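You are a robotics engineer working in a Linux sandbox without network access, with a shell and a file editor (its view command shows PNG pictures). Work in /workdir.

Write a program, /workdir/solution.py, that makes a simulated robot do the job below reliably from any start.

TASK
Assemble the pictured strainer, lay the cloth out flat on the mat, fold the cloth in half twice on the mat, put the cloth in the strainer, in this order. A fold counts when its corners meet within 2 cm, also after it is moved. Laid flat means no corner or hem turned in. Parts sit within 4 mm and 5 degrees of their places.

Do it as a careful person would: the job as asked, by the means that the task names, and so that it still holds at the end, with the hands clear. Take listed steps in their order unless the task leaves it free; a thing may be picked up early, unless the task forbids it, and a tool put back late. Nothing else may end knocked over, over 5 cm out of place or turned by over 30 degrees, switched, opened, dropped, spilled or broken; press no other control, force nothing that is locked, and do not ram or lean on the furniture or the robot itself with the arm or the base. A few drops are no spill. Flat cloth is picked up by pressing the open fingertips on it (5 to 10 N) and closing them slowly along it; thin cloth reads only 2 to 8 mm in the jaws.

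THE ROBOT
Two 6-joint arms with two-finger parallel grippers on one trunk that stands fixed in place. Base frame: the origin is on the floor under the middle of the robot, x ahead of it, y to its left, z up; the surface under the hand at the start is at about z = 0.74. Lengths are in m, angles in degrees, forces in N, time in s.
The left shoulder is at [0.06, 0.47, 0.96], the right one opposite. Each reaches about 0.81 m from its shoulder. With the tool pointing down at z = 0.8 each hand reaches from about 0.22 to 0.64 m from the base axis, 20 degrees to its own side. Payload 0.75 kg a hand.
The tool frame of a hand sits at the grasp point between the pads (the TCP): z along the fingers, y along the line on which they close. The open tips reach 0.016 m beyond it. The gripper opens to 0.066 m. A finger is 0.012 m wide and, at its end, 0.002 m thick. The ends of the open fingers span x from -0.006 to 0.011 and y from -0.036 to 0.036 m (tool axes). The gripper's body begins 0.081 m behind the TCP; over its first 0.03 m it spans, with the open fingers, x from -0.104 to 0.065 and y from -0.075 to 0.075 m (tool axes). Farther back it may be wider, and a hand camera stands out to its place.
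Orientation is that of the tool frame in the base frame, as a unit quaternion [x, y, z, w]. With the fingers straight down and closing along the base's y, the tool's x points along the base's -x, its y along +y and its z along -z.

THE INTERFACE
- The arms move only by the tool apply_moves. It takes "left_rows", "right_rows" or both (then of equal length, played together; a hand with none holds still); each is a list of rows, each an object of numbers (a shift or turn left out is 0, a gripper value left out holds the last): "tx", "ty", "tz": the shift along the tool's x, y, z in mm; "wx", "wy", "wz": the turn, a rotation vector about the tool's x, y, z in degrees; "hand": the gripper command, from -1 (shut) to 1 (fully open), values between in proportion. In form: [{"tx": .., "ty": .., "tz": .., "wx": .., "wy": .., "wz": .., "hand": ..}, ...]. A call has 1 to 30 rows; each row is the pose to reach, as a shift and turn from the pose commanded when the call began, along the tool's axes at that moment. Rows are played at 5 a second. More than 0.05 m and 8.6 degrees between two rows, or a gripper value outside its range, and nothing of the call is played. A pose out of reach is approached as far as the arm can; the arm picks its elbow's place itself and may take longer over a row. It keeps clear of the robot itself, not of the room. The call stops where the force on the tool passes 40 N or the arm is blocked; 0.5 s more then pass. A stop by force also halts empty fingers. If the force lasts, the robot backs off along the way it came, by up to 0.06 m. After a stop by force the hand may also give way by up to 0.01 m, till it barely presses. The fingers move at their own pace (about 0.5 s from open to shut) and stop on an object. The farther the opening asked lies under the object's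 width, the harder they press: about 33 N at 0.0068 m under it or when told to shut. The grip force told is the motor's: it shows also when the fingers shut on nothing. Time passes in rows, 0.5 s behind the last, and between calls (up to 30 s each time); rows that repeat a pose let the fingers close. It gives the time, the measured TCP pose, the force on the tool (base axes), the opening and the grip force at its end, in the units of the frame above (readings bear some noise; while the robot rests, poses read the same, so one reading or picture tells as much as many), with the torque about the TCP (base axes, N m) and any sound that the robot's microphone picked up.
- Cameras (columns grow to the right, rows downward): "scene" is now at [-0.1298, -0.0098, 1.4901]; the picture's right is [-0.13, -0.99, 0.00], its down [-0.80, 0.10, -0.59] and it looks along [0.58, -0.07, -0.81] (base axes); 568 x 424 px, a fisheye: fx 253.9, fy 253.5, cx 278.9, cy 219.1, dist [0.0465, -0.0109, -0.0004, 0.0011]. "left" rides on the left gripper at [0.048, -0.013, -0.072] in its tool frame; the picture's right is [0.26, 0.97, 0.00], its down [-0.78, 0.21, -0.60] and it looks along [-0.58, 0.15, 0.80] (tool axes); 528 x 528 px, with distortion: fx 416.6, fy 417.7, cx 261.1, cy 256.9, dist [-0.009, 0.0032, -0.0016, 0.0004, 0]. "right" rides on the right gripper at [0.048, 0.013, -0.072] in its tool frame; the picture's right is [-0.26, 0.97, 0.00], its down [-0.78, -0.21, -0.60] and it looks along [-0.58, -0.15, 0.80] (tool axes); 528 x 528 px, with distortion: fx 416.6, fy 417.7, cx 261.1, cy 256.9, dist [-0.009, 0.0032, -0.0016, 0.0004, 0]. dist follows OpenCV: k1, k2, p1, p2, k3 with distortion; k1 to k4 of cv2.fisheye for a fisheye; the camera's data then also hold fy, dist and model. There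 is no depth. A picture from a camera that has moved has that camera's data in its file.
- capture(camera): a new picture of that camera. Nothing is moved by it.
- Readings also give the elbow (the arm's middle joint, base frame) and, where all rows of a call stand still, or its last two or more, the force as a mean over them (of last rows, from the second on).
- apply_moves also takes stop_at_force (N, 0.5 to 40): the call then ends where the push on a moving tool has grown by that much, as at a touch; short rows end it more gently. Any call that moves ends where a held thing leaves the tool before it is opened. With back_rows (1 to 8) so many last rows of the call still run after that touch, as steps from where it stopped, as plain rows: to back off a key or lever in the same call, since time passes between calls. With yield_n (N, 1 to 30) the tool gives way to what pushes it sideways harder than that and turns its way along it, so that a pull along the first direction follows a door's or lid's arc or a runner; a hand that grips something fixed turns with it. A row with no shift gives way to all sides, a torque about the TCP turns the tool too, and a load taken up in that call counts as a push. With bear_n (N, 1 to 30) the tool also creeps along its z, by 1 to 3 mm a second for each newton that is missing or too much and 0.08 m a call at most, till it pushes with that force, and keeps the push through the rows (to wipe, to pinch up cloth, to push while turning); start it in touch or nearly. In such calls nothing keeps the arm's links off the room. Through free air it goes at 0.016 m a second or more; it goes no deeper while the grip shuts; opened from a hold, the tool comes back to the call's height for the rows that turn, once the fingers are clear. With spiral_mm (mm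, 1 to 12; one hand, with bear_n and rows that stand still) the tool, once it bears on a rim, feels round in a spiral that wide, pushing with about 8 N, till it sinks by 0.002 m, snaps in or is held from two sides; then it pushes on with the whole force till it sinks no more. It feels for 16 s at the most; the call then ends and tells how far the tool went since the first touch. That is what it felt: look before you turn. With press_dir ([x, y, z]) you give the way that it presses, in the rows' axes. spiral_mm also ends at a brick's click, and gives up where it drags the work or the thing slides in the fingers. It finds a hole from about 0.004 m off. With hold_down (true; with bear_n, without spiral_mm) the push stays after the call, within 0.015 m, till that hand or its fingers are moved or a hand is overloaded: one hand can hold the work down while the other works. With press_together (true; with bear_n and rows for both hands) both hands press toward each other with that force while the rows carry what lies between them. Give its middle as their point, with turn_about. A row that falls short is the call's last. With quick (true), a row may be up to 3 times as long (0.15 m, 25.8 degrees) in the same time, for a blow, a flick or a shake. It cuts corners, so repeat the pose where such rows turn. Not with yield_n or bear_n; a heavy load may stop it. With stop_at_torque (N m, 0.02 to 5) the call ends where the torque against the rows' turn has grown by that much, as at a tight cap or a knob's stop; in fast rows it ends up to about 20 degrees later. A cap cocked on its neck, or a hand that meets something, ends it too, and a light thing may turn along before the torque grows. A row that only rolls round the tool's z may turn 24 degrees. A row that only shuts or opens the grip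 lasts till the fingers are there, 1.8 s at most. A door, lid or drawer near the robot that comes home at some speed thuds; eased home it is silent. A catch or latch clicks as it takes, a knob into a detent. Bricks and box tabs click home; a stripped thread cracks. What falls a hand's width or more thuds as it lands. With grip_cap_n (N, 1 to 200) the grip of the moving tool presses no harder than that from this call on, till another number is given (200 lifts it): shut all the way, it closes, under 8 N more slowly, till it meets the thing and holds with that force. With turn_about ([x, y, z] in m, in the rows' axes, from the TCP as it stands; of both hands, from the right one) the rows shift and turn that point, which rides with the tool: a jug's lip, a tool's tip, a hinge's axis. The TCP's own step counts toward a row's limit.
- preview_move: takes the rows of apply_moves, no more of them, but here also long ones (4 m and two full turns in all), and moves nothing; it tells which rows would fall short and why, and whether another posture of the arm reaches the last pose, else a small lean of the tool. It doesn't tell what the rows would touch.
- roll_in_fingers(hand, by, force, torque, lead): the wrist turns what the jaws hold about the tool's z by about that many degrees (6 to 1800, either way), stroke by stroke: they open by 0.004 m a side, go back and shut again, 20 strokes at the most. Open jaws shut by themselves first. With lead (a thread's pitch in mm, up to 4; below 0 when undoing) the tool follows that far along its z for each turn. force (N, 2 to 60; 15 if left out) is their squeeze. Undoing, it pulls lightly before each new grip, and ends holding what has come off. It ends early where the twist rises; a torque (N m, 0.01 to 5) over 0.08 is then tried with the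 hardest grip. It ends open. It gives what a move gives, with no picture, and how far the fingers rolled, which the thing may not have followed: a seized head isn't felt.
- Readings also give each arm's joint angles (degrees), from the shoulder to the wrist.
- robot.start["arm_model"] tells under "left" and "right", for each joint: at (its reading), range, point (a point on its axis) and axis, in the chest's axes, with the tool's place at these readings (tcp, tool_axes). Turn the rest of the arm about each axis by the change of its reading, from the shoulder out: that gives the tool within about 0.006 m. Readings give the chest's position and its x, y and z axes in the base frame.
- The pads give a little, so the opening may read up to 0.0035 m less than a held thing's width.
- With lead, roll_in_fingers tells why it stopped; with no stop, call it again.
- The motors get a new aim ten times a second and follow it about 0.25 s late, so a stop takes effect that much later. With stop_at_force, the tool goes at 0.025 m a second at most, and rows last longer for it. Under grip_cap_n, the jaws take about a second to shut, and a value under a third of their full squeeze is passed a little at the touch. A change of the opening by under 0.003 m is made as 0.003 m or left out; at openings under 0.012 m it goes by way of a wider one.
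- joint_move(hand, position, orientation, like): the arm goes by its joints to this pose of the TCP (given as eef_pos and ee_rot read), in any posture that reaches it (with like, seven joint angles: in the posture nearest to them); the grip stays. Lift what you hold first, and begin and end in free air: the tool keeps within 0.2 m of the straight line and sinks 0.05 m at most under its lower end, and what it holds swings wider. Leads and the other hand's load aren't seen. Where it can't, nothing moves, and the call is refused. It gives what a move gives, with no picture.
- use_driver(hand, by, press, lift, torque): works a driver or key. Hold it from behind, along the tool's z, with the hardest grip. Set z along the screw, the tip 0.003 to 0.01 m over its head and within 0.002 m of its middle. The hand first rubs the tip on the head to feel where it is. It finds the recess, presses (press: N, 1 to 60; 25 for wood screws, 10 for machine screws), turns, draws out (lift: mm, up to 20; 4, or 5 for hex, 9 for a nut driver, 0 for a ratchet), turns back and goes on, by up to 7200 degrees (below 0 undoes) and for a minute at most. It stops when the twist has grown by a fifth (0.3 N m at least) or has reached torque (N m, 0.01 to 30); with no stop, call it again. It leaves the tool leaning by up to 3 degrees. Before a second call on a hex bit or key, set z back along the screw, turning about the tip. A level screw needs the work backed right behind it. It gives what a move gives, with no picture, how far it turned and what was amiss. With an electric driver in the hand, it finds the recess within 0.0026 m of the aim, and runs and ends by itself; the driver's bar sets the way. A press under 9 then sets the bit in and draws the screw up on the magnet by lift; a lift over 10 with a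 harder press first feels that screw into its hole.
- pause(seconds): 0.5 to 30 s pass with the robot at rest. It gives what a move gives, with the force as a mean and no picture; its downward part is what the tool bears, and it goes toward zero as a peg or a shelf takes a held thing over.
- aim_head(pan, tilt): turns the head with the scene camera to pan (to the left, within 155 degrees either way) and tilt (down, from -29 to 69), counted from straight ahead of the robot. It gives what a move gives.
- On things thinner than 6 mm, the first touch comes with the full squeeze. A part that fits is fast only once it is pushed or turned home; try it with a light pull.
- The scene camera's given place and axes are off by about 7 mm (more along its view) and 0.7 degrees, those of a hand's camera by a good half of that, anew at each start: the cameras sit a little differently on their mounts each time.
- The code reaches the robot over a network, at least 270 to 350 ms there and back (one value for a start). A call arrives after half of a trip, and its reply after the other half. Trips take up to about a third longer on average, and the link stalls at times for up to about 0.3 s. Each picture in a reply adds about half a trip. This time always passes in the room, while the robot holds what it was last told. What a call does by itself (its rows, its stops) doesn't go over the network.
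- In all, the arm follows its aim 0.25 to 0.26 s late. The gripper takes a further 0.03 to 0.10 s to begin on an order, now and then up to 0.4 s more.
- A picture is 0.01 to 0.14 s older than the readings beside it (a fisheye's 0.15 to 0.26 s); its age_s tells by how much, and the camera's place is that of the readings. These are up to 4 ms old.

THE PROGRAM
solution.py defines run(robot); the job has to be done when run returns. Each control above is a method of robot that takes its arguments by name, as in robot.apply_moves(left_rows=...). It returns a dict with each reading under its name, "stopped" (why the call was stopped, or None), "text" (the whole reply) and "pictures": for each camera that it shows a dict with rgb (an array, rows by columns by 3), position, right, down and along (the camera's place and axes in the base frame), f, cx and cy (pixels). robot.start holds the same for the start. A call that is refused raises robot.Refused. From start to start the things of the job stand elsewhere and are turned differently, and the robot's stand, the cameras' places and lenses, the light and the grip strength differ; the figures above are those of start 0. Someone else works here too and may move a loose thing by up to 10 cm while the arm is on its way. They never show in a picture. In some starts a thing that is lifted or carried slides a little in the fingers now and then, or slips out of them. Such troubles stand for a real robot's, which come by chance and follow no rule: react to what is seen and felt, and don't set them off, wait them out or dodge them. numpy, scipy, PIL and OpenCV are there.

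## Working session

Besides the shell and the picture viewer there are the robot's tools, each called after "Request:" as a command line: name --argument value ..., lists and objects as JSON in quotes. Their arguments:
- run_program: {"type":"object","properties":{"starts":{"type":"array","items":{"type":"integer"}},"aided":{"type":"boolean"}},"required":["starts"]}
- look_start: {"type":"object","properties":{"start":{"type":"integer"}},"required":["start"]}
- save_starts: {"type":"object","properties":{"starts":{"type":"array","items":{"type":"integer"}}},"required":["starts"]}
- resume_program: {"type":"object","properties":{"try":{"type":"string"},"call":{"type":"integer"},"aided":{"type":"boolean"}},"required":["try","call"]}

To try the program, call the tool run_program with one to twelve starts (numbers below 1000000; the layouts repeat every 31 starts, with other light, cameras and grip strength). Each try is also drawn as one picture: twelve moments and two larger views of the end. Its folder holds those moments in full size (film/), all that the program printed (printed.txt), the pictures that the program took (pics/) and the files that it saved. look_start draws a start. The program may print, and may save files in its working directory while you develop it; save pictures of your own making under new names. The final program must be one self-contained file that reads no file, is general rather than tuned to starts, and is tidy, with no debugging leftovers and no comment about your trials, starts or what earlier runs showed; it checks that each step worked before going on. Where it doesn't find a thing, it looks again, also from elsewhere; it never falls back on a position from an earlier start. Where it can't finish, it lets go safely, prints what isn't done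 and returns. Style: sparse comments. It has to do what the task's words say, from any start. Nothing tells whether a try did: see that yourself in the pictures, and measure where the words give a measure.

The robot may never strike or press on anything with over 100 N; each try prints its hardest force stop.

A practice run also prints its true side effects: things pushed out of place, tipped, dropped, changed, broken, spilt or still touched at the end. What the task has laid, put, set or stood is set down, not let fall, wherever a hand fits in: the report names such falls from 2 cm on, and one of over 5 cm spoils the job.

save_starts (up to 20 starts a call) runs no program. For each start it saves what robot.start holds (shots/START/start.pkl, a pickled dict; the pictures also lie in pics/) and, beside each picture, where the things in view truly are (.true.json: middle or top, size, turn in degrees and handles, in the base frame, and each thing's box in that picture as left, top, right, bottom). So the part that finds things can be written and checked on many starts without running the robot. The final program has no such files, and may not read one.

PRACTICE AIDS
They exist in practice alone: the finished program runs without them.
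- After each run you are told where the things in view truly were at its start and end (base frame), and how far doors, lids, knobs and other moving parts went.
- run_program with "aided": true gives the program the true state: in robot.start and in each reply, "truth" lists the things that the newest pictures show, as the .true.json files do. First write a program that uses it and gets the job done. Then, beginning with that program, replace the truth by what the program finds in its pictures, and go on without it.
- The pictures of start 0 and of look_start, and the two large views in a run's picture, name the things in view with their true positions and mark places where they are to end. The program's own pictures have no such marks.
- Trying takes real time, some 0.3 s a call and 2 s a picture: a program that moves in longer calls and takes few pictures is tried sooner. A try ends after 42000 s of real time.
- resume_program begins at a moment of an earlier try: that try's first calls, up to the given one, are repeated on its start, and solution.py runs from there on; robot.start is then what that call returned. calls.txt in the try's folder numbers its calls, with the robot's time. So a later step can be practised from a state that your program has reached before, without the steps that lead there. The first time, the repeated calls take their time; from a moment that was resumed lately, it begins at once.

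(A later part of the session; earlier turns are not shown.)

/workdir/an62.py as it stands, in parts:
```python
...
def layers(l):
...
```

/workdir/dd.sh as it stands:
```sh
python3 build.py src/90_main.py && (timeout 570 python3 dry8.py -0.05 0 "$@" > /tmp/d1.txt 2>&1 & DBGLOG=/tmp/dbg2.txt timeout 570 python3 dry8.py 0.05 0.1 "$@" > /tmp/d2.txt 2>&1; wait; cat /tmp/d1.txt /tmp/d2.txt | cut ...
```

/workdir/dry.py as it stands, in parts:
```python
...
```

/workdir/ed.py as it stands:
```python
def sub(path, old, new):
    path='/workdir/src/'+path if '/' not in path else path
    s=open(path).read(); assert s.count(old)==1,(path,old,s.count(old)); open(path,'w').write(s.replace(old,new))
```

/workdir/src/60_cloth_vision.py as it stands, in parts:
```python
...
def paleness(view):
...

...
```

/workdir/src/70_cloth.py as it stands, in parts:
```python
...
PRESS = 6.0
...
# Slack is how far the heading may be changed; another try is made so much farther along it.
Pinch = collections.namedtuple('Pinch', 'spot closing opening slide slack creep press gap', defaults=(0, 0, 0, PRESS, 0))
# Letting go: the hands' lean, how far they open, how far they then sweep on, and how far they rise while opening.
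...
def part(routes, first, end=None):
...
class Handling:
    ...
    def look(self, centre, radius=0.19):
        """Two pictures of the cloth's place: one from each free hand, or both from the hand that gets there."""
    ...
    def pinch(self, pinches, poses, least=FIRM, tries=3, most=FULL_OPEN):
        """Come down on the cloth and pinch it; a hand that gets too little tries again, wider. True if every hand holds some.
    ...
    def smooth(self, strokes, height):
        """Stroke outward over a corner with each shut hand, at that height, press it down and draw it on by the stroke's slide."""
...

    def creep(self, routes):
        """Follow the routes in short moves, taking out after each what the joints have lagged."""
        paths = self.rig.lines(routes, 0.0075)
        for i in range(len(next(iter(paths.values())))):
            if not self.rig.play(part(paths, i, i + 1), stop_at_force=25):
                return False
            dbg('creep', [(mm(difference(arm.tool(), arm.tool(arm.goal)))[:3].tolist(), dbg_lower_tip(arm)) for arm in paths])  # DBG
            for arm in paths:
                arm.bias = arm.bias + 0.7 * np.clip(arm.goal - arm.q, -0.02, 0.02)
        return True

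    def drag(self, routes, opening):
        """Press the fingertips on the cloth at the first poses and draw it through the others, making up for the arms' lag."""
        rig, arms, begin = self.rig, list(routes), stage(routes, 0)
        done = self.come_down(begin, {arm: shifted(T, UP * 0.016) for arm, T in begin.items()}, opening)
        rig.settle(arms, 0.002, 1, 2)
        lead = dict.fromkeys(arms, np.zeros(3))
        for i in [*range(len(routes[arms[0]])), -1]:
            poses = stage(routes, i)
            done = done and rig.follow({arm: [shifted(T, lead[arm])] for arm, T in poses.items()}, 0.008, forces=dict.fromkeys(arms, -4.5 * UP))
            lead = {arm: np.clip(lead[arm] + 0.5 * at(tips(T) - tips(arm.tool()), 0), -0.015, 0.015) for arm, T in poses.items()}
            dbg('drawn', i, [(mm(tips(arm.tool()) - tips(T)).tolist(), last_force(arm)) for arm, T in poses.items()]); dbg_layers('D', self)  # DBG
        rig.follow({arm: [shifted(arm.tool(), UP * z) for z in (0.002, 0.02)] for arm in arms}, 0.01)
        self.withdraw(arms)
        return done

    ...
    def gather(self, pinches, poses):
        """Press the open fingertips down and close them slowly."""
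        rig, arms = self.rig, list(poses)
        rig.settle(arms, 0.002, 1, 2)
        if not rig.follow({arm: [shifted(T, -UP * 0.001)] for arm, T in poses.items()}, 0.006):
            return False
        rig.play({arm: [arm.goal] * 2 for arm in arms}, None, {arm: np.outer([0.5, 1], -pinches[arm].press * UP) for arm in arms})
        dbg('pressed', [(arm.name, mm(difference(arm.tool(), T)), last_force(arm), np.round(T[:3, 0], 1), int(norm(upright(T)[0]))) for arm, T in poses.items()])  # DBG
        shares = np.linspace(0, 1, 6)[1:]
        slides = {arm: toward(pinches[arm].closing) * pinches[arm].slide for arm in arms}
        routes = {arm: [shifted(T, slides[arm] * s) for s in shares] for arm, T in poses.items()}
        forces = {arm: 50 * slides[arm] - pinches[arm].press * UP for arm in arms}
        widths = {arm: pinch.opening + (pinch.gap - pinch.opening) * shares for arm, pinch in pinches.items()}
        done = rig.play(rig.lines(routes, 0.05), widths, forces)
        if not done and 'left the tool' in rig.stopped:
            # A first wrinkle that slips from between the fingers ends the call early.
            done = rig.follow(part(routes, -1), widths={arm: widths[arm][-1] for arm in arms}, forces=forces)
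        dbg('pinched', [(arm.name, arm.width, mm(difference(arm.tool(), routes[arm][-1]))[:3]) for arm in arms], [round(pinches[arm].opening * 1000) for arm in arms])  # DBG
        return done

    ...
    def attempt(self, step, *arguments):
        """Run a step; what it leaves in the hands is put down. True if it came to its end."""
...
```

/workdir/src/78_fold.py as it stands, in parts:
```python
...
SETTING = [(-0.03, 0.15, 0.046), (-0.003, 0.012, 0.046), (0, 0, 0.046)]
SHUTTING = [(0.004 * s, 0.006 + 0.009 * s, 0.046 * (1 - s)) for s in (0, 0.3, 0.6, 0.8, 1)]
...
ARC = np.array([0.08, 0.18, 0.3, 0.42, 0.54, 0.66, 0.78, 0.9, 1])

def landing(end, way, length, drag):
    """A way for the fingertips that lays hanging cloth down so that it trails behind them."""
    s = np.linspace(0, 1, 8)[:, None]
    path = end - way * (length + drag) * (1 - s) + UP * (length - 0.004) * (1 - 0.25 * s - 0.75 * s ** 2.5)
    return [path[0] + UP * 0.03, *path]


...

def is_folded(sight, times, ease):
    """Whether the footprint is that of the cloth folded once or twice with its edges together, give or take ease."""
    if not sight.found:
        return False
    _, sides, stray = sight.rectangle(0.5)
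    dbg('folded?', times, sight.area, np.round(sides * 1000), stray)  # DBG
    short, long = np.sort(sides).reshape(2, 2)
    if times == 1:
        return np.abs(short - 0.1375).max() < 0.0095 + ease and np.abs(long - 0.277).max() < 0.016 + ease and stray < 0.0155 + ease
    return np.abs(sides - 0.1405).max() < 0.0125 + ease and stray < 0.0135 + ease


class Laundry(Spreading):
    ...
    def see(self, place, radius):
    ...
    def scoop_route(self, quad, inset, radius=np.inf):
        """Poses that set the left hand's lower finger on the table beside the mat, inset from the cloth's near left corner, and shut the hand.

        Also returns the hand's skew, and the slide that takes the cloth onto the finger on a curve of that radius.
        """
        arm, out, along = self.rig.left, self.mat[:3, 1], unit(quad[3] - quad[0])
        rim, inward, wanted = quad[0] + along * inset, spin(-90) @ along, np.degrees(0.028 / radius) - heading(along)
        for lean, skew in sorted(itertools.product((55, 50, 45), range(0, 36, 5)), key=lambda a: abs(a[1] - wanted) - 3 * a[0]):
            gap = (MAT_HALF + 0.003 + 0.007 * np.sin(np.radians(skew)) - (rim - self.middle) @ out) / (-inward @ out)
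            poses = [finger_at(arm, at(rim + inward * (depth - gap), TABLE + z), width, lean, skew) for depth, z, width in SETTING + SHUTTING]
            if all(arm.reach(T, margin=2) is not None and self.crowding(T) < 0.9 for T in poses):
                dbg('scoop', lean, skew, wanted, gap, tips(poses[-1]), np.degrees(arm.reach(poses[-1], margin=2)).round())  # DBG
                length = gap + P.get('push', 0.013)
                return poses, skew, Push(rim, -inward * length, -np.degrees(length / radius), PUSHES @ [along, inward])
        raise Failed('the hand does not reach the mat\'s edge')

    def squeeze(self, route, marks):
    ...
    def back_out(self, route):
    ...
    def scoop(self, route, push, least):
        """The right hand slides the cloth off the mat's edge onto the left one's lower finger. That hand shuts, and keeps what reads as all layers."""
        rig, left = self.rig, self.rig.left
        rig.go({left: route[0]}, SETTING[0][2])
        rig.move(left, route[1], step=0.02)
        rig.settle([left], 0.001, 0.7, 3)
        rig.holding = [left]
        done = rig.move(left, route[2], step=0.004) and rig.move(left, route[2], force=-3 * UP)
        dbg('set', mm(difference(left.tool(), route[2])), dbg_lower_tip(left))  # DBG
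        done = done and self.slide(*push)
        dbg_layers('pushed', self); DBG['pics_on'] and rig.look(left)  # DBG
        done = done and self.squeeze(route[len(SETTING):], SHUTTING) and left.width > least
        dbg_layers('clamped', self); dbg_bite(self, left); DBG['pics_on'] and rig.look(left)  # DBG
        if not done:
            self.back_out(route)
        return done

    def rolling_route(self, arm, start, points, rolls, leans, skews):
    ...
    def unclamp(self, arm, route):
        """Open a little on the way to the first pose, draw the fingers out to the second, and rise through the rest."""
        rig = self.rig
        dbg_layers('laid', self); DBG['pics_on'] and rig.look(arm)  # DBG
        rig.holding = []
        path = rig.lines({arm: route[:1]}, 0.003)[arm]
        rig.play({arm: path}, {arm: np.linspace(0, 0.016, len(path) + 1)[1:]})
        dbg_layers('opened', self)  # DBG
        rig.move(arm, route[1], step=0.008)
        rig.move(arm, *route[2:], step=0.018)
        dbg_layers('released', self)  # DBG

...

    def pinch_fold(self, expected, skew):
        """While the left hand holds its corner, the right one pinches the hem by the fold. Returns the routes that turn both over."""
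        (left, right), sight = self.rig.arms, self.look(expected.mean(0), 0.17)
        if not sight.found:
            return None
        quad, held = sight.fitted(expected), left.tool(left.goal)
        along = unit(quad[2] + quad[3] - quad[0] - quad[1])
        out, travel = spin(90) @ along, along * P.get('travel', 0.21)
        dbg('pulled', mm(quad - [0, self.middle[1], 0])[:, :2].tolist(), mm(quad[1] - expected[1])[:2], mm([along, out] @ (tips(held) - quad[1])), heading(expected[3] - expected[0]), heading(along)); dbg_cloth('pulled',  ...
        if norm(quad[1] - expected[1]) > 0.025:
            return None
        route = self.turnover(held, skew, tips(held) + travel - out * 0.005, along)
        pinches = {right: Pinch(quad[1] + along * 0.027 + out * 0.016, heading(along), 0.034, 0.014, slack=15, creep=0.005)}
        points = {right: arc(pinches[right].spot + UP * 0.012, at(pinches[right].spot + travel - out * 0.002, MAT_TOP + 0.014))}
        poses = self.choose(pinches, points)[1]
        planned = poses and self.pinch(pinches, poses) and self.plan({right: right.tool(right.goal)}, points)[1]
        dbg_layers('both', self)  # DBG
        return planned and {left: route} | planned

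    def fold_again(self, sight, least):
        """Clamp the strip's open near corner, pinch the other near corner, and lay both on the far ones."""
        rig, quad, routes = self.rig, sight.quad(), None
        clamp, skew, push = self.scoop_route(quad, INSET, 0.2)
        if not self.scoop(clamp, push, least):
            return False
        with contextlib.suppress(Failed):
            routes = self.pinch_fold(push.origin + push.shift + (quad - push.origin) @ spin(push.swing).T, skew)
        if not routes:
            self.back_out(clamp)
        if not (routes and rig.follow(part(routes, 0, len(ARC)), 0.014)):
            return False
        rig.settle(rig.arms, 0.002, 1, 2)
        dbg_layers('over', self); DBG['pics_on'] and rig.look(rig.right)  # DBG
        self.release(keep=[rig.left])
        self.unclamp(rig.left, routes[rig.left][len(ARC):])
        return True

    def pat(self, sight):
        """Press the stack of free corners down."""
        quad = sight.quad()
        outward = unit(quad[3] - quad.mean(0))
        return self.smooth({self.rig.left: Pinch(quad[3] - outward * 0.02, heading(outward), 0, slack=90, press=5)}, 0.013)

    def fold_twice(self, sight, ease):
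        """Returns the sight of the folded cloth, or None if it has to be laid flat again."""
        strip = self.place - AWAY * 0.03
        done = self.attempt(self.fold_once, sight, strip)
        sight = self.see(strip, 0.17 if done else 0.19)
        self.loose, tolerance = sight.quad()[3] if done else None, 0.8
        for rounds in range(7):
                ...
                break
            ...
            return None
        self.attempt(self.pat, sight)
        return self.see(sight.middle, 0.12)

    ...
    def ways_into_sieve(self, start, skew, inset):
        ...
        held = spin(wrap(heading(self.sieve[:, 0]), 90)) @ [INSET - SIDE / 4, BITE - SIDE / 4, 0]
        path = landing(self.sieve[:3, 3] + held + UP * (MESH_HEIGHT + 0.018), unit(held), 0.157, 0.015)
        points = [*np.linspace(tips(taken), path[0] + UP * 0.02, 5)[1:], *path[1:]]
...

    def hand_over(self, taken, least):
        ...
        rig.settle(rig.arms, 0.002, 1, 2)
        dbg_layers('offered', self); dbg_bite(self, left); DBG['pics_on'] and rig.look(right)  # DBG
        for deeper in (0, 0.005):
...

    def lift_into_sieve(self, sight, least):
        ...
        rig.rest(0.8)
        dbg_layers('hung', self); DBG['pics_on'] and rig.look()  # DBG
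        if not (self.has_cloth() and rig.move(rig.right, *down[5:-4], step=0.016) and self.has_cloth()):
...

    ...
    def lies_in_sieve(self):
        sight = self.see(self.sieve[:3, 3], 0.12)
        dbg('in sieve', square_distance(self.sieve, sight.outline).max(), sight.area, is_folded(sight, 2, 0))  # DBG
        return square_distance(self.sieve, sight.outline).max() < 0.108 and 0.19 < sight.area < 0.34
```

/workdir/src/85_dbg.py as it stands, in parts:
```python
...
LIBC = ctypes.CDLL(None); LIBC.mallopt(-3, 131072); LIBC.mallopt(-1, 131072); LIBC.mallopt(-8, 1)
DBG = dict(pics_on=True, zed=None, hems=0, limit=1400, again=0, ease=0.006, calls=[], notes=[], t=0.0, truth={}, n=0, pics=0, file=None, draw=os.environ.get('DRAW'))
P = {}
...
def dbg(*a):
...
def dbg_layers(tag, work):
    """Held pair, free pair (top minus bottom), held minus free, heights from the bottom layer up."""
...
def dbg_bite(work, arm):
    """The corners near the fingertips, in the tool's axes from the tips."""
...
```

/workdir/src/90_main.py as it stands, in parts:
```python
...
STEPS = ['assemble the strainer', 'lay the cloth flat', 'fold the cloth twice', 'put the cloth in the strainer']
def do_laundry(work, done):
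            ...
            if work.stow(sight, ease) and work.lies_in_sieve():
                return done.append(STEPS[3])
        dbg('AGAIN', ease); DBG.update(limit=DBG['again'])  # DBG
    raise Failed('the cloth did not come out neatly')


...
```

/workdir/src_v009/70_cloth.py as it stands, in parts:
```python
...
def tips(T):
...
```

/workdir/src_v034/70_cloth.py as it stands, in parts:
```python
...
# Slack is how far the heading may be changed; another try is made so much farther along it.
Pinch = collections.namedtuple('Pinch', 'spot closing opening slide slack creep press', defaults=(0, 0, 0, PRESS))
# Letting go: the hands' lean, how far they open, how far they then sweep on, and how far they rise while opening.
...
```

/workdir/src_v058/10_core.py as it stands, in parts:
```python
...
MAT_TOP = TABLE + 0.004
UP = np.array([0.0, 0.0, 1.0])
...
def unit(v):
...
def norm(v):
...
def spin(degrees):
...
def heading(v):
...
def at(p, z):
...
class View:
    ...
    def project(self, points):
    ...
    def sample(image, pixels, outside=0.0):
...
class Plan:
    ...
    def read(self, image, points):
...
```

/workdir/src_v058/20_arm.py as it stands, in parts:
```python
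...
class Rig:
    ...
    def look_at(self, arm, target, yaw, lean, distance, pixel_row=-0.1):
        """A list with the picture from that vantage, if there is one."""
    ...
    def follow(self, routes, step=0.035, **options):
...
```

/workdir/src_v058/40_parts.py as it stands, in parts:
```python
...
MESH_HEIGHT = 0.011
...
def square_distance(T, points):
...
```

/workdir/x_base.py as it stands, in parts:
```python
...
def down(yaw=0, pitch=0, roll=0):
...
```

View /workdir/v/a.png

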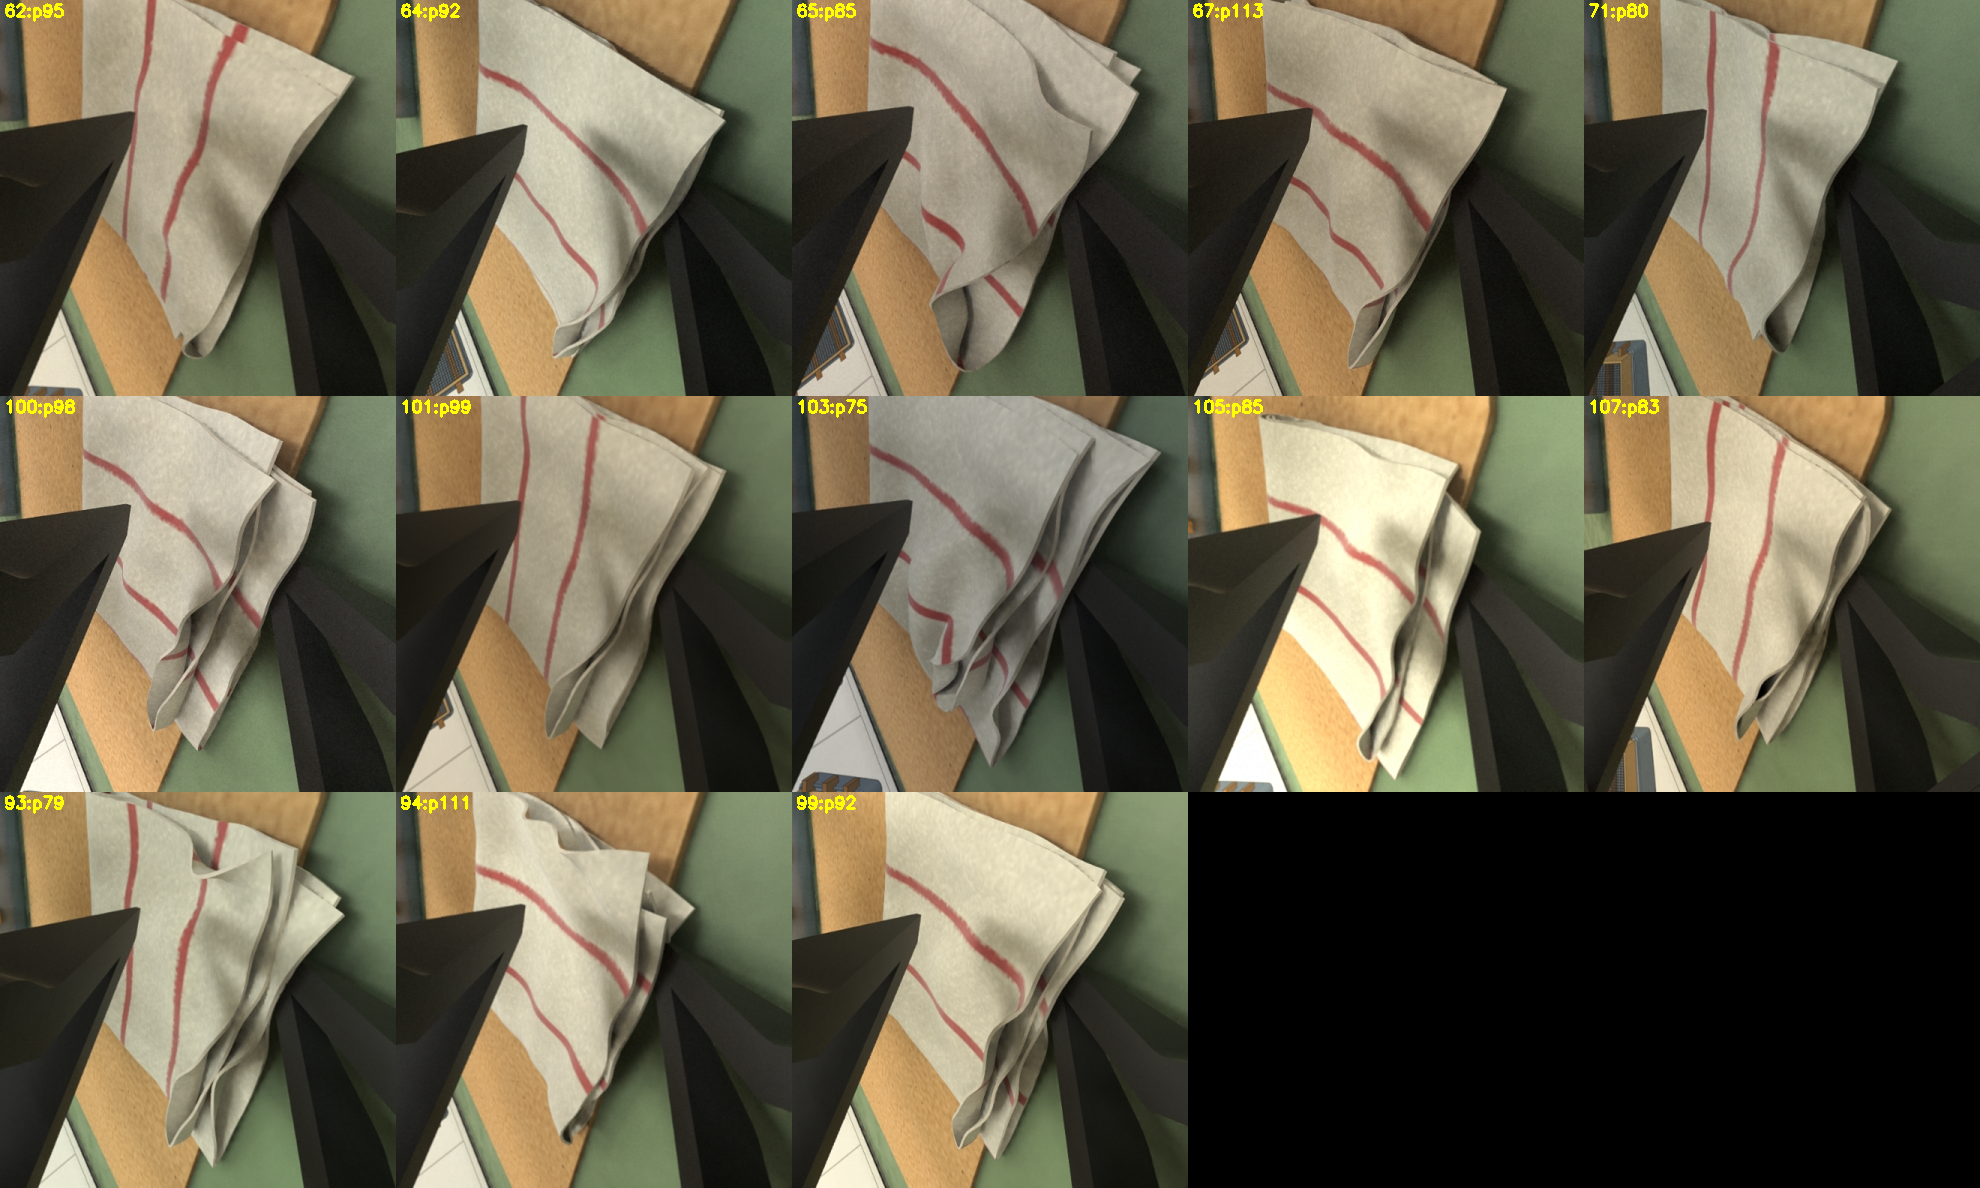

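```bash
cd /workdir && cp -r src src_v059 && python3 - <<'E'
from ed import sub
f='78_fold.py'
sub(f,"length = gap + P.get('push', 0.013)","length = gap + 0.013")
sub(f,'''        """The right hand slides the cloth off the mat's edge onto the left one's lower finger. That hand shuts, and keeps what reads as all layers."""
''','''        """The right hand slides the cloth off the mat's edge onto the left one's lower finger. That hand shuts, and keeps what reads as all layers.

        Returns its picture from before it shut, or None.
        """
''')
sub(f,'''        dbg_layers('pushed', self); DBG['pics_on'] and rig.look(left)  # DBG
        done = done and self.squeeze(route[len(SETTING):], SHUTTING) and left.width > least
        dbg_layers('clamped', self); dbg_bite(self, left); DBG['pics_on'] and rig.look(left)  # DBG
        if not done:
            self.back_out(route)
        return done
''','''        dbg_layers('pushed', self)  # DBG
        view = rig.look(left)
        done = done and self.squeeze(route[len(SETTING):], SHUTTING) and left.width > least
        dbg_layers('clamped', self); dbg_bite(self, left)  # DBG
        return view if done else self.back_out(route)
''')
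sub(f,'''def is_folded(''','''def hem_distance(view, point, along):
    """How far before the point on the mat the cloth begins."""
    distances = np.arange(0.036, 0.0175, -0.0005)
    pale = view.sample(paleness(view), view.project(at(point, MAT_TOP + 0.003) - np.outer(distances, along)))
    return distances[pale > 0.5].max(initial=distances[-1])


def is_folded(''')
sub(f,"def pinch_fold(self, expected, skew):","def pinch_fold(self, view, expected, skew):")
sub(f,'''        out, travel = spin(90) @ along, along * P.get('travel', 0.21)
''','''        out = spin(90) @ along
        travel = along * (0.2745 - 2 * hem_distance(view, tips(held) - out * 0.005, along))
        dbg('travel', norm(travel))  # DBG
''')
sub(f,"tips(held) + travel - out * 0.005, along)","tips(held) + travel - out * 0.002, along)")
sub(f,"at(pinches[right].spot + travel - out * 0.002, MAT_TOP + 0.014))}","at(pinches[right].spot + travel + out * 0.008, MAT_TOP + 0.014))}")
sub(f,'''        if not self.scoop(clamp, push, least):
            return False
        with contextlib.suppress(Failed):
            routes = self.pinch_fold(push''','''        view = self.scoop(clamp, push, least)
        if not view:
            return False
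        with contextlib.suppress(Failed):
            routes = self.pinch_fold(view, push''')
sub(f,'''        if not (routes and rig.follow(part(routes, 0, len(ARC)), 0.014)):''','''        if not (routes and rig.follow(part(routes, 0, len(ARC)), 0.014)):''')
sub(f,"dbg_layers('over', self); DBG['pics_on'] and rig.look(rig.right)","dbg_layers('over', self)")
sub(f,"dbg_layers('laid', self); DBG['pics_on'] and rig.look(arm)","dbg_layers('laid', self)")
sub(f,"dbg_layers('hung', self); DBG['pics_on'] and rig.look()","dbg_layers('hung', self)")
sub(f,"dbg_bite(self, left); DBG['pics_on'] and rig.look(right)","dbg_bite(self, left)")
sub(f,'''    def pat(self, sight):
        """Press the stack of free corners down."""
        quad = sight.quad()
        outward = unit(quad[3] - quad.mean(0))
        return self.smooth({self.rig.left: Pinch(quad[3] - outward * 0.02, heading(outward), 0, slack=90, press=5)}, 0.013)
''','''    def pat(self, sight, arm, corner, slide=0):
        """Press the stack of free corners down, and slide it inward, which unrolls the lowest."""
        quad = sight.quad()
        outward = unit(quad[corner] - quad.mean(0))
        return self.smooth({arm: Pinch(quad[corner] - outward * (0.02 + slide), heading(outward), 0, -slide, slack=90, press=5)}, 0.013)
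''')
sub(f,"self.attempt(self.pat, sight)","self.attempt(self.pat, sight, self.rig.left, 3)")
sub(f,'''def landing(end, way, length, drag):
    """A way for the fingertips that lays hanging cloth down so that it trails behind them."""
    s = np.linspace(0, 1, 8)[:, None]
    path = end - way * (length + drag) * (1 - s) + UP * (length - 0.004) * (1 - 0.25 * s - 0.75 * s ** 2.5)
''','''def landing(end, way, length, drag, bow=0):
    """A way for the fingertips that lays hanging cloth down so that it trails behind them; late on it bows out to the right."""
    s = np.linspace(0, 1, 8)[:, None]
    path = end - way * (length + drag) * (1 - s) + UP * (length - 0.004) * (1 - 0.25 * s - 0.75 * s ** 2.5)
    path += np.cross(way, UP) * bow * np.sin(np.pi * s ** 2)
''')
sub(f,"path = landing(self.sieve[:3, 3] + held + UP * (MESH_HEIGHT + 0.018), unit(held), 0.157, 0.015)","path = landing(self.sieve[:3, 3] + held * 1.05 + UP * (MESH_HEIGHT + 0.018), unit(held), 0.157, 0.02, 0.03)")
sub(f,'''        sight = self.see(self.sieve[:3, 3], 0.12)
        dbg('in sieve\'''','''        sight = self.see(self.sieve[:3, 3], 0.12)
        is_folded(sight, 2, 0)  # DBG
        if square_distance(self.sieve, sight.outline).max() < 0.108:
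            self.attempt(self.pat, sight, self.rig.right, 1, 0.012)
            sight = self.see(self.sieve[:3, 3], 0.12)
            [self.rig.look_at(self.rig.right, sight.quad()[1] + [0.015, 0.015, 0.004], yaw, 0, 0.16, -0.2) for yaw in (15, 70)]  # DBG
        dbg('in sieve\'''')
f='70_cloth.py'
s=open('src/'+f).read()
i=s.index('    def creep(self'); j=s.index('    def drag(self')
open('src/'+f,'w').write(s[:i]+s[j:])
sub(f,"'spot closing opening slide slack creep press gap', defaults=(0, 0, 0, PRESS, 0))","'spot closing opening slide slack creep press', defaults=(0, 0, 0, PRESS))")
sub(f,"widths = {arm: pinch.opening + (pinch.gap - pinch.opening) * shares for arm","widths = {arm: pinch.opening * (1 - shares) for arm")
sub(f,"        shares = np.linspace(0, 1, 6)[1:]\n        slides","        pinches[arms[0]].slide < 0 and dbg_layers('patted', self)  # DBG\n        shares = np.linspace(0, 1, 6)[1:]\n        slides")
E
grep -n "gap=" src/*.py; grep -n "P\.get\|P\[" src/*.py; cat dry8.py
```

```text
src/15_shapes.py:37:        P, side, tangents = P[on], (side * np.where(a, -1, 1)[:, None])[on], self.tangents[on] @ T[:3, :3].T
from dry3 import *
mys=[float(a) for a in sys.argv[1:] if a[-1].isdigit() and a[0] in '-0'] or (-0.05,0,0.05,0.1); names=[a for a in sys.argv[1:] if a[0].isalpha()]
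for my in mys:
    w=setup(my); p=w.place; nxt=[None]; m.Sight=lambda *a,**k:nxt[0]
    def corner(k):
        def f():
            way=np.array([0,1.,0]); sd=np.cross(m.UP,way); tip=np.array([0.42,min(my,-.01)+k,0])
            kite=made([q[:2] for q in(tip,tip+(way+sd)*.08,tip+way*.3,tip+(way-sd)*.08)])
            tri=made([(p[0]+.05,p[1]+.17),(p[0]-.15,p[1]+0.0),(p[0]+.05,p[1]-.17)]); flat=made(rect(p,.135,.135,2)); seq=iter([kite,kite,tri,flat,flat])
            m.Sight=lambda *a,**k:next(seq)
            w.look(np.array([0.6,my+0.33,0.74])); return w.open_out(made([(0.68,my+0.38),(0.58,my+0.39),(0.55,my+0.3),(0.57,my+0.25),(0.6,my+0.23),(0.66,my+0.27)]).corners,False)
        return f
    def hem(poly,k=0):
        s=made(poly); w.look(s.middle); return w.lay_by_corners(s,[q for q in s.pairs() if not k or (q[1].place+q[2].place)[0]*k>2*k*s.middle[0]+.1][:3],m.HEM_GRIPS[0])
    def sq(k):
        def f():
            q=np.array(rect(p,.135,.135,2)); q[2:,1]+=0.02*(1-2*k); w.look(p); return w.square_up(made(q),k)
        return f
    strip=p-m.AWAY*.03
    s0=made(rect(strip,.069,.137,1)); shift,swing=w.strip_errors(s0.quad()); c=strip+shift
    H=w.strip_heading
    s1=lambda d=(0,0,0),a=0:made(rect(c+d,.137,.069,H+a))
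    pk=lambda c,a:made(rect(c,.069,.069,a)); c2=c+m.toward(H)*.06+m.toward(H+90)*.006; c3=w.packet_place
    def st(d,a):
        w.look(c3,.12); s=pk(c3+d,a); return w.lift_into_sieve(s,.003)
    def two(d=(0,0,0),a=0,least=.002):
        w.look(c,.17); after=s1(np.array(d)+m.toward(H+90)*(.03-d[1]+.002*a)*.5,a-(.03-d[1]+.002*a)*260); m.Sight=lambda *a,**k:after; return w.fold_again(s1(d,a),least)
    steps=dict(corner=corner(0),tri=lambda:hem([(0.30,my+0.2),(0.30,my-0.12),(0.385,my-0.173),(0.53,my+0.057)]),far=lambda:hem(rect(p,.135,.135),1),near=lambda:hem(rect(p,.135,.135),-1),
        sq0=sq(0),sq1=sq(1),
        **{f'onmat_{i}':(lambda d=d:(w.look(p),w.draw_on_mat(made(rect(p+d,.136,.136,4))))[1]) for i,d in enumerate([(-.04,0,0),(0,.04,0),(0,-.04,0),(.04,0,0)])},
        one=lambda:(w.look(p),w.fold_once(made(rect(p,.136,.136,2)),strip))[1],
        turn=lambda:(w.look(strip,.17),w.turn_strip(s0))[1],
        turn_2=lambda:(w.look(strip,.17),w.turn_strip(made(rect(strip+[.012,.01,0],.069,.137,-4))))[1],
        turn_3=lambda:(w.look(strip,.17),w.turn_strip(made(rect(strip-[.012,.01,0],.069,.137,5))))[1],
        turn_b=lambda:(w.look(c,.17),w.turn_strip(s1((.012,0,0),6)))[1],
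        two=two,
        two_l=lambda:two((.01,.016,0),4.5),two_r=lambda:two((-.01,-.016,0),-4.5),two_f=lambda:two((.015,-.005,0),-4.5),two_n=lambda:two((-.015,0.005,0),4.5),
        two_back=lambda:two(least=.004),
        pat=lambda:(w.look(c2,.12),w.pat(pk(c2,H-8)))[1],
        slide=lambda:(w.look(c2,.12),w.slide(c2,c3-c2,100-H))[1],slide_b=lambda:(w.look(c3,.12),w.slide(c3+[0,.03,0],np.array([0,-.03,0]),8))[1],
        stow=lambda:st([0,0,0],0),stow_l=lambda:st([0,.012,0],7),stow_r=lambda:st([0,-.012,0],-7),stow_f=lambda:st([.012,0,0],7),stow_n=lambda:st([-.012,0,0],-7),
        look=lambda:w.look(w.sieve[:3,3],.12) and True)
    for name,f in steps.items():
        if names and name not in names and name.split('_')[0] not in names: continue
        m.Sight=lambda *a,**k:None; TAUT[0]=0.33; rows[0]=0; worst.clear(); t=time.time(); m.dbg('=====',my,name)
        try: r=f()
        except m.Failed as e: r='FAILED '+str(e); m.dbg(traceback.format_exc()); w.rig.holding=[]
        if w.rig.holding: w.put_down()
        print(my,name,r if isinstance(r,(bool,str)) else '-','rows',rows[0],'cpu %.1f'%(time.time()-t),{k:round(float(v),3) for k,v in worst.items()},flush=True)
```

```bash
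cd /workdir && python3 - <<'E'
from ed import sub
f='./dry8.py'
sub(f,"pat=lambda:(w.look(c2,.12),w.pat(pk(c2,H-8)))[1],","pat=lambda:(w.look(c2,.12),w.pat(pk(c2,H-8),w.rig.left,3))[1],\n        pat_s=lambda:(w.look(w.sieve[:3,3],.12),w.pat(pk(w.sieve[:3,3],-5),w.rig.right,1,.012))[1],pat_t=lambda:(w.look(w.sieve[:3,3],.12),w.pat(pk(w.sieve[:3,3]-.015,5),w.rig.right,1,.012))[1],\n        pat_v=lambda:all([w.rig.look_at(w.rig.right,w.sieve[:3,3]+[-.055,-.055,.016],y,0,.16,-.2) for y in (15,70)]),")
sub(f,"for my in mys:\n","m.hem_distance=lambda *a:float(os.environ.get('HEM',.027))\nfor my in mys:\n")
sub(f,"from dry3 import *\n","from dry3 import *\nimport os\n")
E
HEM=0.022 sh dd.sh two pat stow
```

```text
-0.05 two False rows 95 cpu 0.9 {'jump': 0.152, 'gap': 0.01}
-0.05 two_l False rows 92 cpu 0.9 {'jump': 0.179, 'gap': 0.011}
-0.05 two_r False rows 78 cpu 0.7 {'jump': 0.187, 'gap': 0.004}
-0.05 two_f False rows 78 cpu 0.8 {'jump': 0.225, 'gap': 0.015}
-0.05 two_n False rows 75 cpu 0.8 {'jump': 0.203, 'gap': 0.008}
-0.05 two_back False rows 90 cpu 0.9 {'jump': 0.154, 'gap': 0.01}
-0.05 pat True rows 75 cpu 1.0 {'jump': 0.239, 'gap': 0.012}
-0.05 pat_s True rows 62 cpu 2.6 {'jump': 0.135, 'gap': 0.323}
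-0.05 pat_t True rows 51 cpu 2.6 {'jump': 0.117, 'gap': 0.737}
-0.05 pat_v True rows 16 cpu 0.1 {'jump': 0.126, 'gap': 0.808}
-0.05 stow False rows 94 cpu 1.0 {'jump': 0.153, 'gap': 0.01}
-0.05 stow_l False rows 120 cpu 1.2 {'jump': 0.221, 'gap': 0.009}
-0.05 stow_r False rows 121 cpu 1.0 {'jump': 0.148, 'gap': 0.008}
-0.05 stow_f False rows 122 cpu 1.1 {'jump': 0.204, 'gap': 0.015}
-0.05 stow_n False rows 119 cpu 1.0 {'jump': 0.154, 'gap': 0.011}
0.0 two False rows 84 cpu 0.7 {'jump': 0.22, 'gap': 0.025}
0.0 two_l False rows 77 cpu 0.7 {'jump': 0.191, 'gap': 0.017}
0.0 two_r False rows 79 cpu 0.7 {'jump': 0.238, 'gap': 0.014}
0.0 two_f False rows 77 cpu 0.7 {'jump': 0.175, 'gap': 0.021}
0.0 two_n False rows 76 cpu 0.7 {'jump': 0.198, 'gap': 0.012}
0.0 two_back False rows 74 cpu 0.7 {'jump': 0.22, 'gap': 0.018}
0.0 pat True rows 62 cpu 1.0 {'jump': 0.17, 'gap': 0.019}
0.0 pat_s True rows 64 cpu 2.6 {'jump': 0.128, 'gap': 0.276}
0.0 pat_t True rows 50 cpu 2.6 {'jump': 0.128, 'gap': 0.688}
0.0 pat_v True rows 16 cpu 0.1 {'jump': 0.127, 'gap': 0.758}
0.0 stow False rows 91 cpu 0.8 {'jump': 0.203, 'gap': 0.021}
0.0 stow_l False rows 120 cpu 0.9 {'jump': 0.203, 'gap': 0.027}
0.0 stow_r False rows 120 cpu 0.9 {'jump': 0.203, 'gap': 0.024}
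0.0 stow_f False rows 121 cpu 0.9 {'jump': 0.203, 'gap': 0.031}
0.0 stow_n False rows 118 cpu 0.9 {'jump': 0.203, 'gap': 0.015}
0.05 two False rows 84 cpu 0.6 {'jump': 0.204, 'gap': 0.045}
0.05 two_l False rows 74 cpu 0.6 {'jump': 0.182, 'gap': 0.022}
0.05 two_r False rows 75 cpu 0.6 {'jump': 0.176, 'gap': 0.03}
0.05 two_f False rows 89 cpu 0.6 {'jump': 0.175, 'gap': 0.022}
0.05 two_n False rows 92 cpu 0.7 {'jump': 0.189, 'gap': 0.038}
0.05 two_back False rows 72 cpu 0.6 {'jump': 0.204, 'gap': 0.025}
0.05 pat True rows 77 cpu 1.3 {'jump': 0.156, 'gap': 0.09}
0.05 pat_s True rows 62 cpu 2.5 {'jump': 0.115, 'gap': 0.266}
0.05 pat_t True rows 51 cpu 2.6 {'jump': 0.116, 'gap': 0.638}
0.05 pat_v True rows 16 cpu 0.1 {'jump': 0.126, 'gap': 0.708}
0.05 stow False rows 91 cpu 0.7 {'jump': 0.16, 'gap': 0.045}
0.05 stow_l False rows 123 cpu 0.8 {'jump': 0.144, 'gap': 0.039}
0.05 stow_r False rows 125 cpu 0.8 {'jump': 0.183, 'gap': 0.047}
0.05 stow_f False rows 127 cpu 0.8 {'jump': 0.178, 'gap': 0.039}
0.05 stow_n False rows 123 cpu 0.8 {'jump': 0.153, 'gap': 0.046}
0.1 two False rows 85 cpu 0.8 {'jump': 0.225, 'gap': 0.04}
0.1 two_l False rows 74 cpu 0.7 {'jump': 0.23, 'gap': 0.04}
0.1 two_r False rows 75 cpu 0.9 {'jump': 0.221, 'gap': 0.04}
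0.1 two_f False rows 74 cpu 0.9 {'jump': 0.226, 'gap': 0.04}
0.1 two_n False rows 75 cpu 0.7 {'jump': 0.191, 'gap': 0.04}
0.1 two_back False rows 71 cpu 0.8 {'jump': 0.225, 'gap': 0.04}
0.1 pat True rows 78 cpu 1.6 {'jump': 0.264, 'gap': 0.007}
0.1 pat_s True rows 61 cpu 2.5 {'jump': 0.125, 'gap': 0.231}
0.1 pat_t True rows 51 cpu 2.6 {'jump': 0.123, 'gap': 0.588}
0.1 pat_v True rows 16 cpu 0.1 {'jump': 0.126, 'gap': 0.658}
0.1 stow False rows 91 cpu 0.8 {'jump': 0.169, 'gap': 0.072}
0.1 stow_l False rows 125 cpu 0.9 {'jump': 0.155, 'gap': 0.07}
0.1 stow_r False rows 124 cpu 1.0 {'jump': 0.142, 'gap': 0.074}
0.1 stow_f False rows 125 cpu 0.9 {'jump': 0.147, 'gap': 0.07}
0.1 stow_n False rows 124 cpu 0.9 {'jump': 0.147, 'gap': 0.063}
```

```bash
cd /workdir && grep -n "look" dry*.py | grep -v "w.look" | head; sed -i 's/\(look *= *lambda[^:]*:\) *None/\1 True/' dry.py dry2.py dry3.py; HEM=0.022 sh dd.sh two stow
```

```text
dry.py:16:    rig.play=play; rig.rest=lambda s:None; rig.look=lambda arm=None:None
dry2.py:1:"""dry2.py RUN:CALL SIGHT: runs solution.py kinematically from a stored calibration, every look giving that logged sight"""
dry2.py:20:m.Rig.play=play; m.Rig.sync=sync; m.Rig.rest=rest2; m.Rig.settle=lambda *a:True; m.Rig.look=lambda rig,arm=None:None; m.last_force=lambda a:0
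dry3.py:16:m.Rig.play=play; m.Rig.sync=sync; m.Rig.rest=lambda *a:None; m.Rig.settle=lambda *a:True; m.Rig.look=lambda rig,arm=None:None; m.last_force=lambda a:0
dry5.py:12:    m.Rig.play=play2; m.Rig.look=lambda rig,arm=None:None
dry8.py:43:        pat_v=lambda:all([w.rig.look_at(w.rig.right,w.sieve[:3,3]+[-.055,-.055,.016],y,0,.16,-.2) for y in (15,70)]),
-0.05 two True rows 182 cpu 1.8 {'jump': 0.161, 'gap': 0.01}
-0.05 two_l True rows 165 cpu 1.7 {'jump': 0.179, 'gap': 0.011}
-0.05 two_r True rows 168 cpu 1.5 {'jump': 0.187, 'gap': 0.011}
-0.05 two_f True rows 165 cpu 1.6 {'jump': 0.225, 'gap': 0.016}
-0.05 two_n True rows 164 cpu 1.6 {'jump': 0.203, 'gap': 0.013}
-0.05 two_back False rows 104 cpu 0.9 {'jump': 0.131, 'gap': 0.01}
-0.05 stow True rows 251 cpu 1.3 {'jump': 0.229, 'gap': 0.01}
-0.05 stow_l True rows 225 cpu 1.2 {'jump': 0.232, 'gap': 0.009}
-0.05 stow_r True rows 226 cpu 1.3 {'jump': 0.203, 'gap': 0.008}
-0.05 stow_f True rows 226 cpu 1.3 {'jump': 0.229, 'gap': 0.015}
-0.05 stow_n True rows 225 cpu 1.1 {'jump': 0.204, 'gap': 0.011}
0.0 two True rows 156 cpu 1.5 {'jump': 0.22, 'gap': 0.02}
0.0 two_l True rows 164 cpu 1.4 {'jump': 0.213, 'gap': 0.017}
0.0 two_r True rows 166 cpu 1.5 {'jump': 0.238, 'gap': 0.014}
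0.0 two_f True rows 167 cpu 1.7 {'jump': 0.223, 'gap': 0.021}
0.0 two_n True rows 166 cpu 1.5 {'jump': 0.241, 'gap': 0.012}
0.0 two_back False rows 88 cpu 0.7 {'jump': 0.22, 'gap': 0.025}
0.0 stow True rows 248 cpu 1.1 {'jump': 0.235, 'gap': 0.021}
0.0 stow_l True rows 218 cpu 0.9 {'jump': 0.238, 'gap': 0.023}
0.0 stow_r True rows 219 cpu 1.0 {'jump': 0.212, 'gap': 0.023}
0.0 stow_f True rows 220 cpu 1.1 {'jump': 0.235, 'gap': 0.023}
0.0 stow_n True rows 218 cpu 1.0 {'jump': 0.214, 'gap': 0.015}
0.05 two True rows 156 cpu 1.4 {'jump': 0.204, 'gap': 0.045}
0.05 two_l True rows 166 cpu 1.9 {'jump': 0.2, 'gap': 0.045}
0.05 two_r True rows 165 cpu 1.4 {'jump': 0.195, 'gap': 0.018}
0.05 two_f True rows 199 cpu 1.6 {'jump': 0.222, 'gap': 0.045}
0.05 two_n True rows 171 cpu 1.3 {'jump': 0.189, 'gap': 0.045}
0.05 two_back False rows 90 cpu 0.6 {'jump': 0.204, 'gap': 0.045}
0.05 stow True rows 253 cpu 1.4 {'jump': 0.222, 'gap': 0.023}
0.05 stow_l True rows 218 cpu 0.8 {'jump': 0.223, 'gap': 0.023}
0.05 stow_r True rows 219 cpu 0.9 {'jump': 0.221, 'gap': 0.023}
0.05 stow_f True rows 222 cpu 0.9 {'jump': 0.222, 'gap': 0.023}
0.05 stow_n True rows 218 cpu 1.1 {'jump': 0.222, 'gap': 0.023}
0.1 two True rows 159 cpu 1.7 {'jump': 0.225, 'gap': 0.04}
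0.1 two_l False rows 94 cpu 1.5 {'jump': 0.23, 'gap': 0.013}
0.1 two_r True rows 159 cpu 1.6 {'jump': 0.221, 'gap': 0.04}
0.1 two_f True rows 172 cpu 1.8 {'jump': 0.226, 'gap': 0.04}
0.1 two_n True rows 170 cpu 1.4 {'jump': 0.191, 'gap': 0.04}
0.1 two_back False rows 88 cpu 0.8 {'jump': 0.225, 'gap': 0.017}
0.1 stow True rows 257 cpu 1.1 {'jump': 0.186, 'gap': 0.023}
0.1 stow_l True rows 220 cpu 1.0 {'jump': 0.186, 'gap': 0.023}
0.1 stow_r True rows 218 cpu 1.1 {'jump': 0.188, 'gap': 0.023}
0.1 stow_f True rows 220 cpu 1.0 {'jump': 0.186, 'gap': 0.023}
0.1 stow_n True rows 219 cpu 1.0 {'jump': 0.19, 'gap': 0.023}
```

```bash
cd /workdir && python3 - <<'E'
from ed import sub
sub('85_dbg.py',"limit=1400, again=0, ease=0.006","limit=1450, again=1350, ease=0.01")
sub('90_main.py','''                return done.append(STEPS[3])
''','''                dbg('FINISHED')  # DBG
                if DBG['t'] < 1100: DBG.update(limit=DBG['again']); continue  # DBG
                return done.append(STEPS[3])
''')
E
python3 build.py src/90_main.py; nproc
```

```text
2
```

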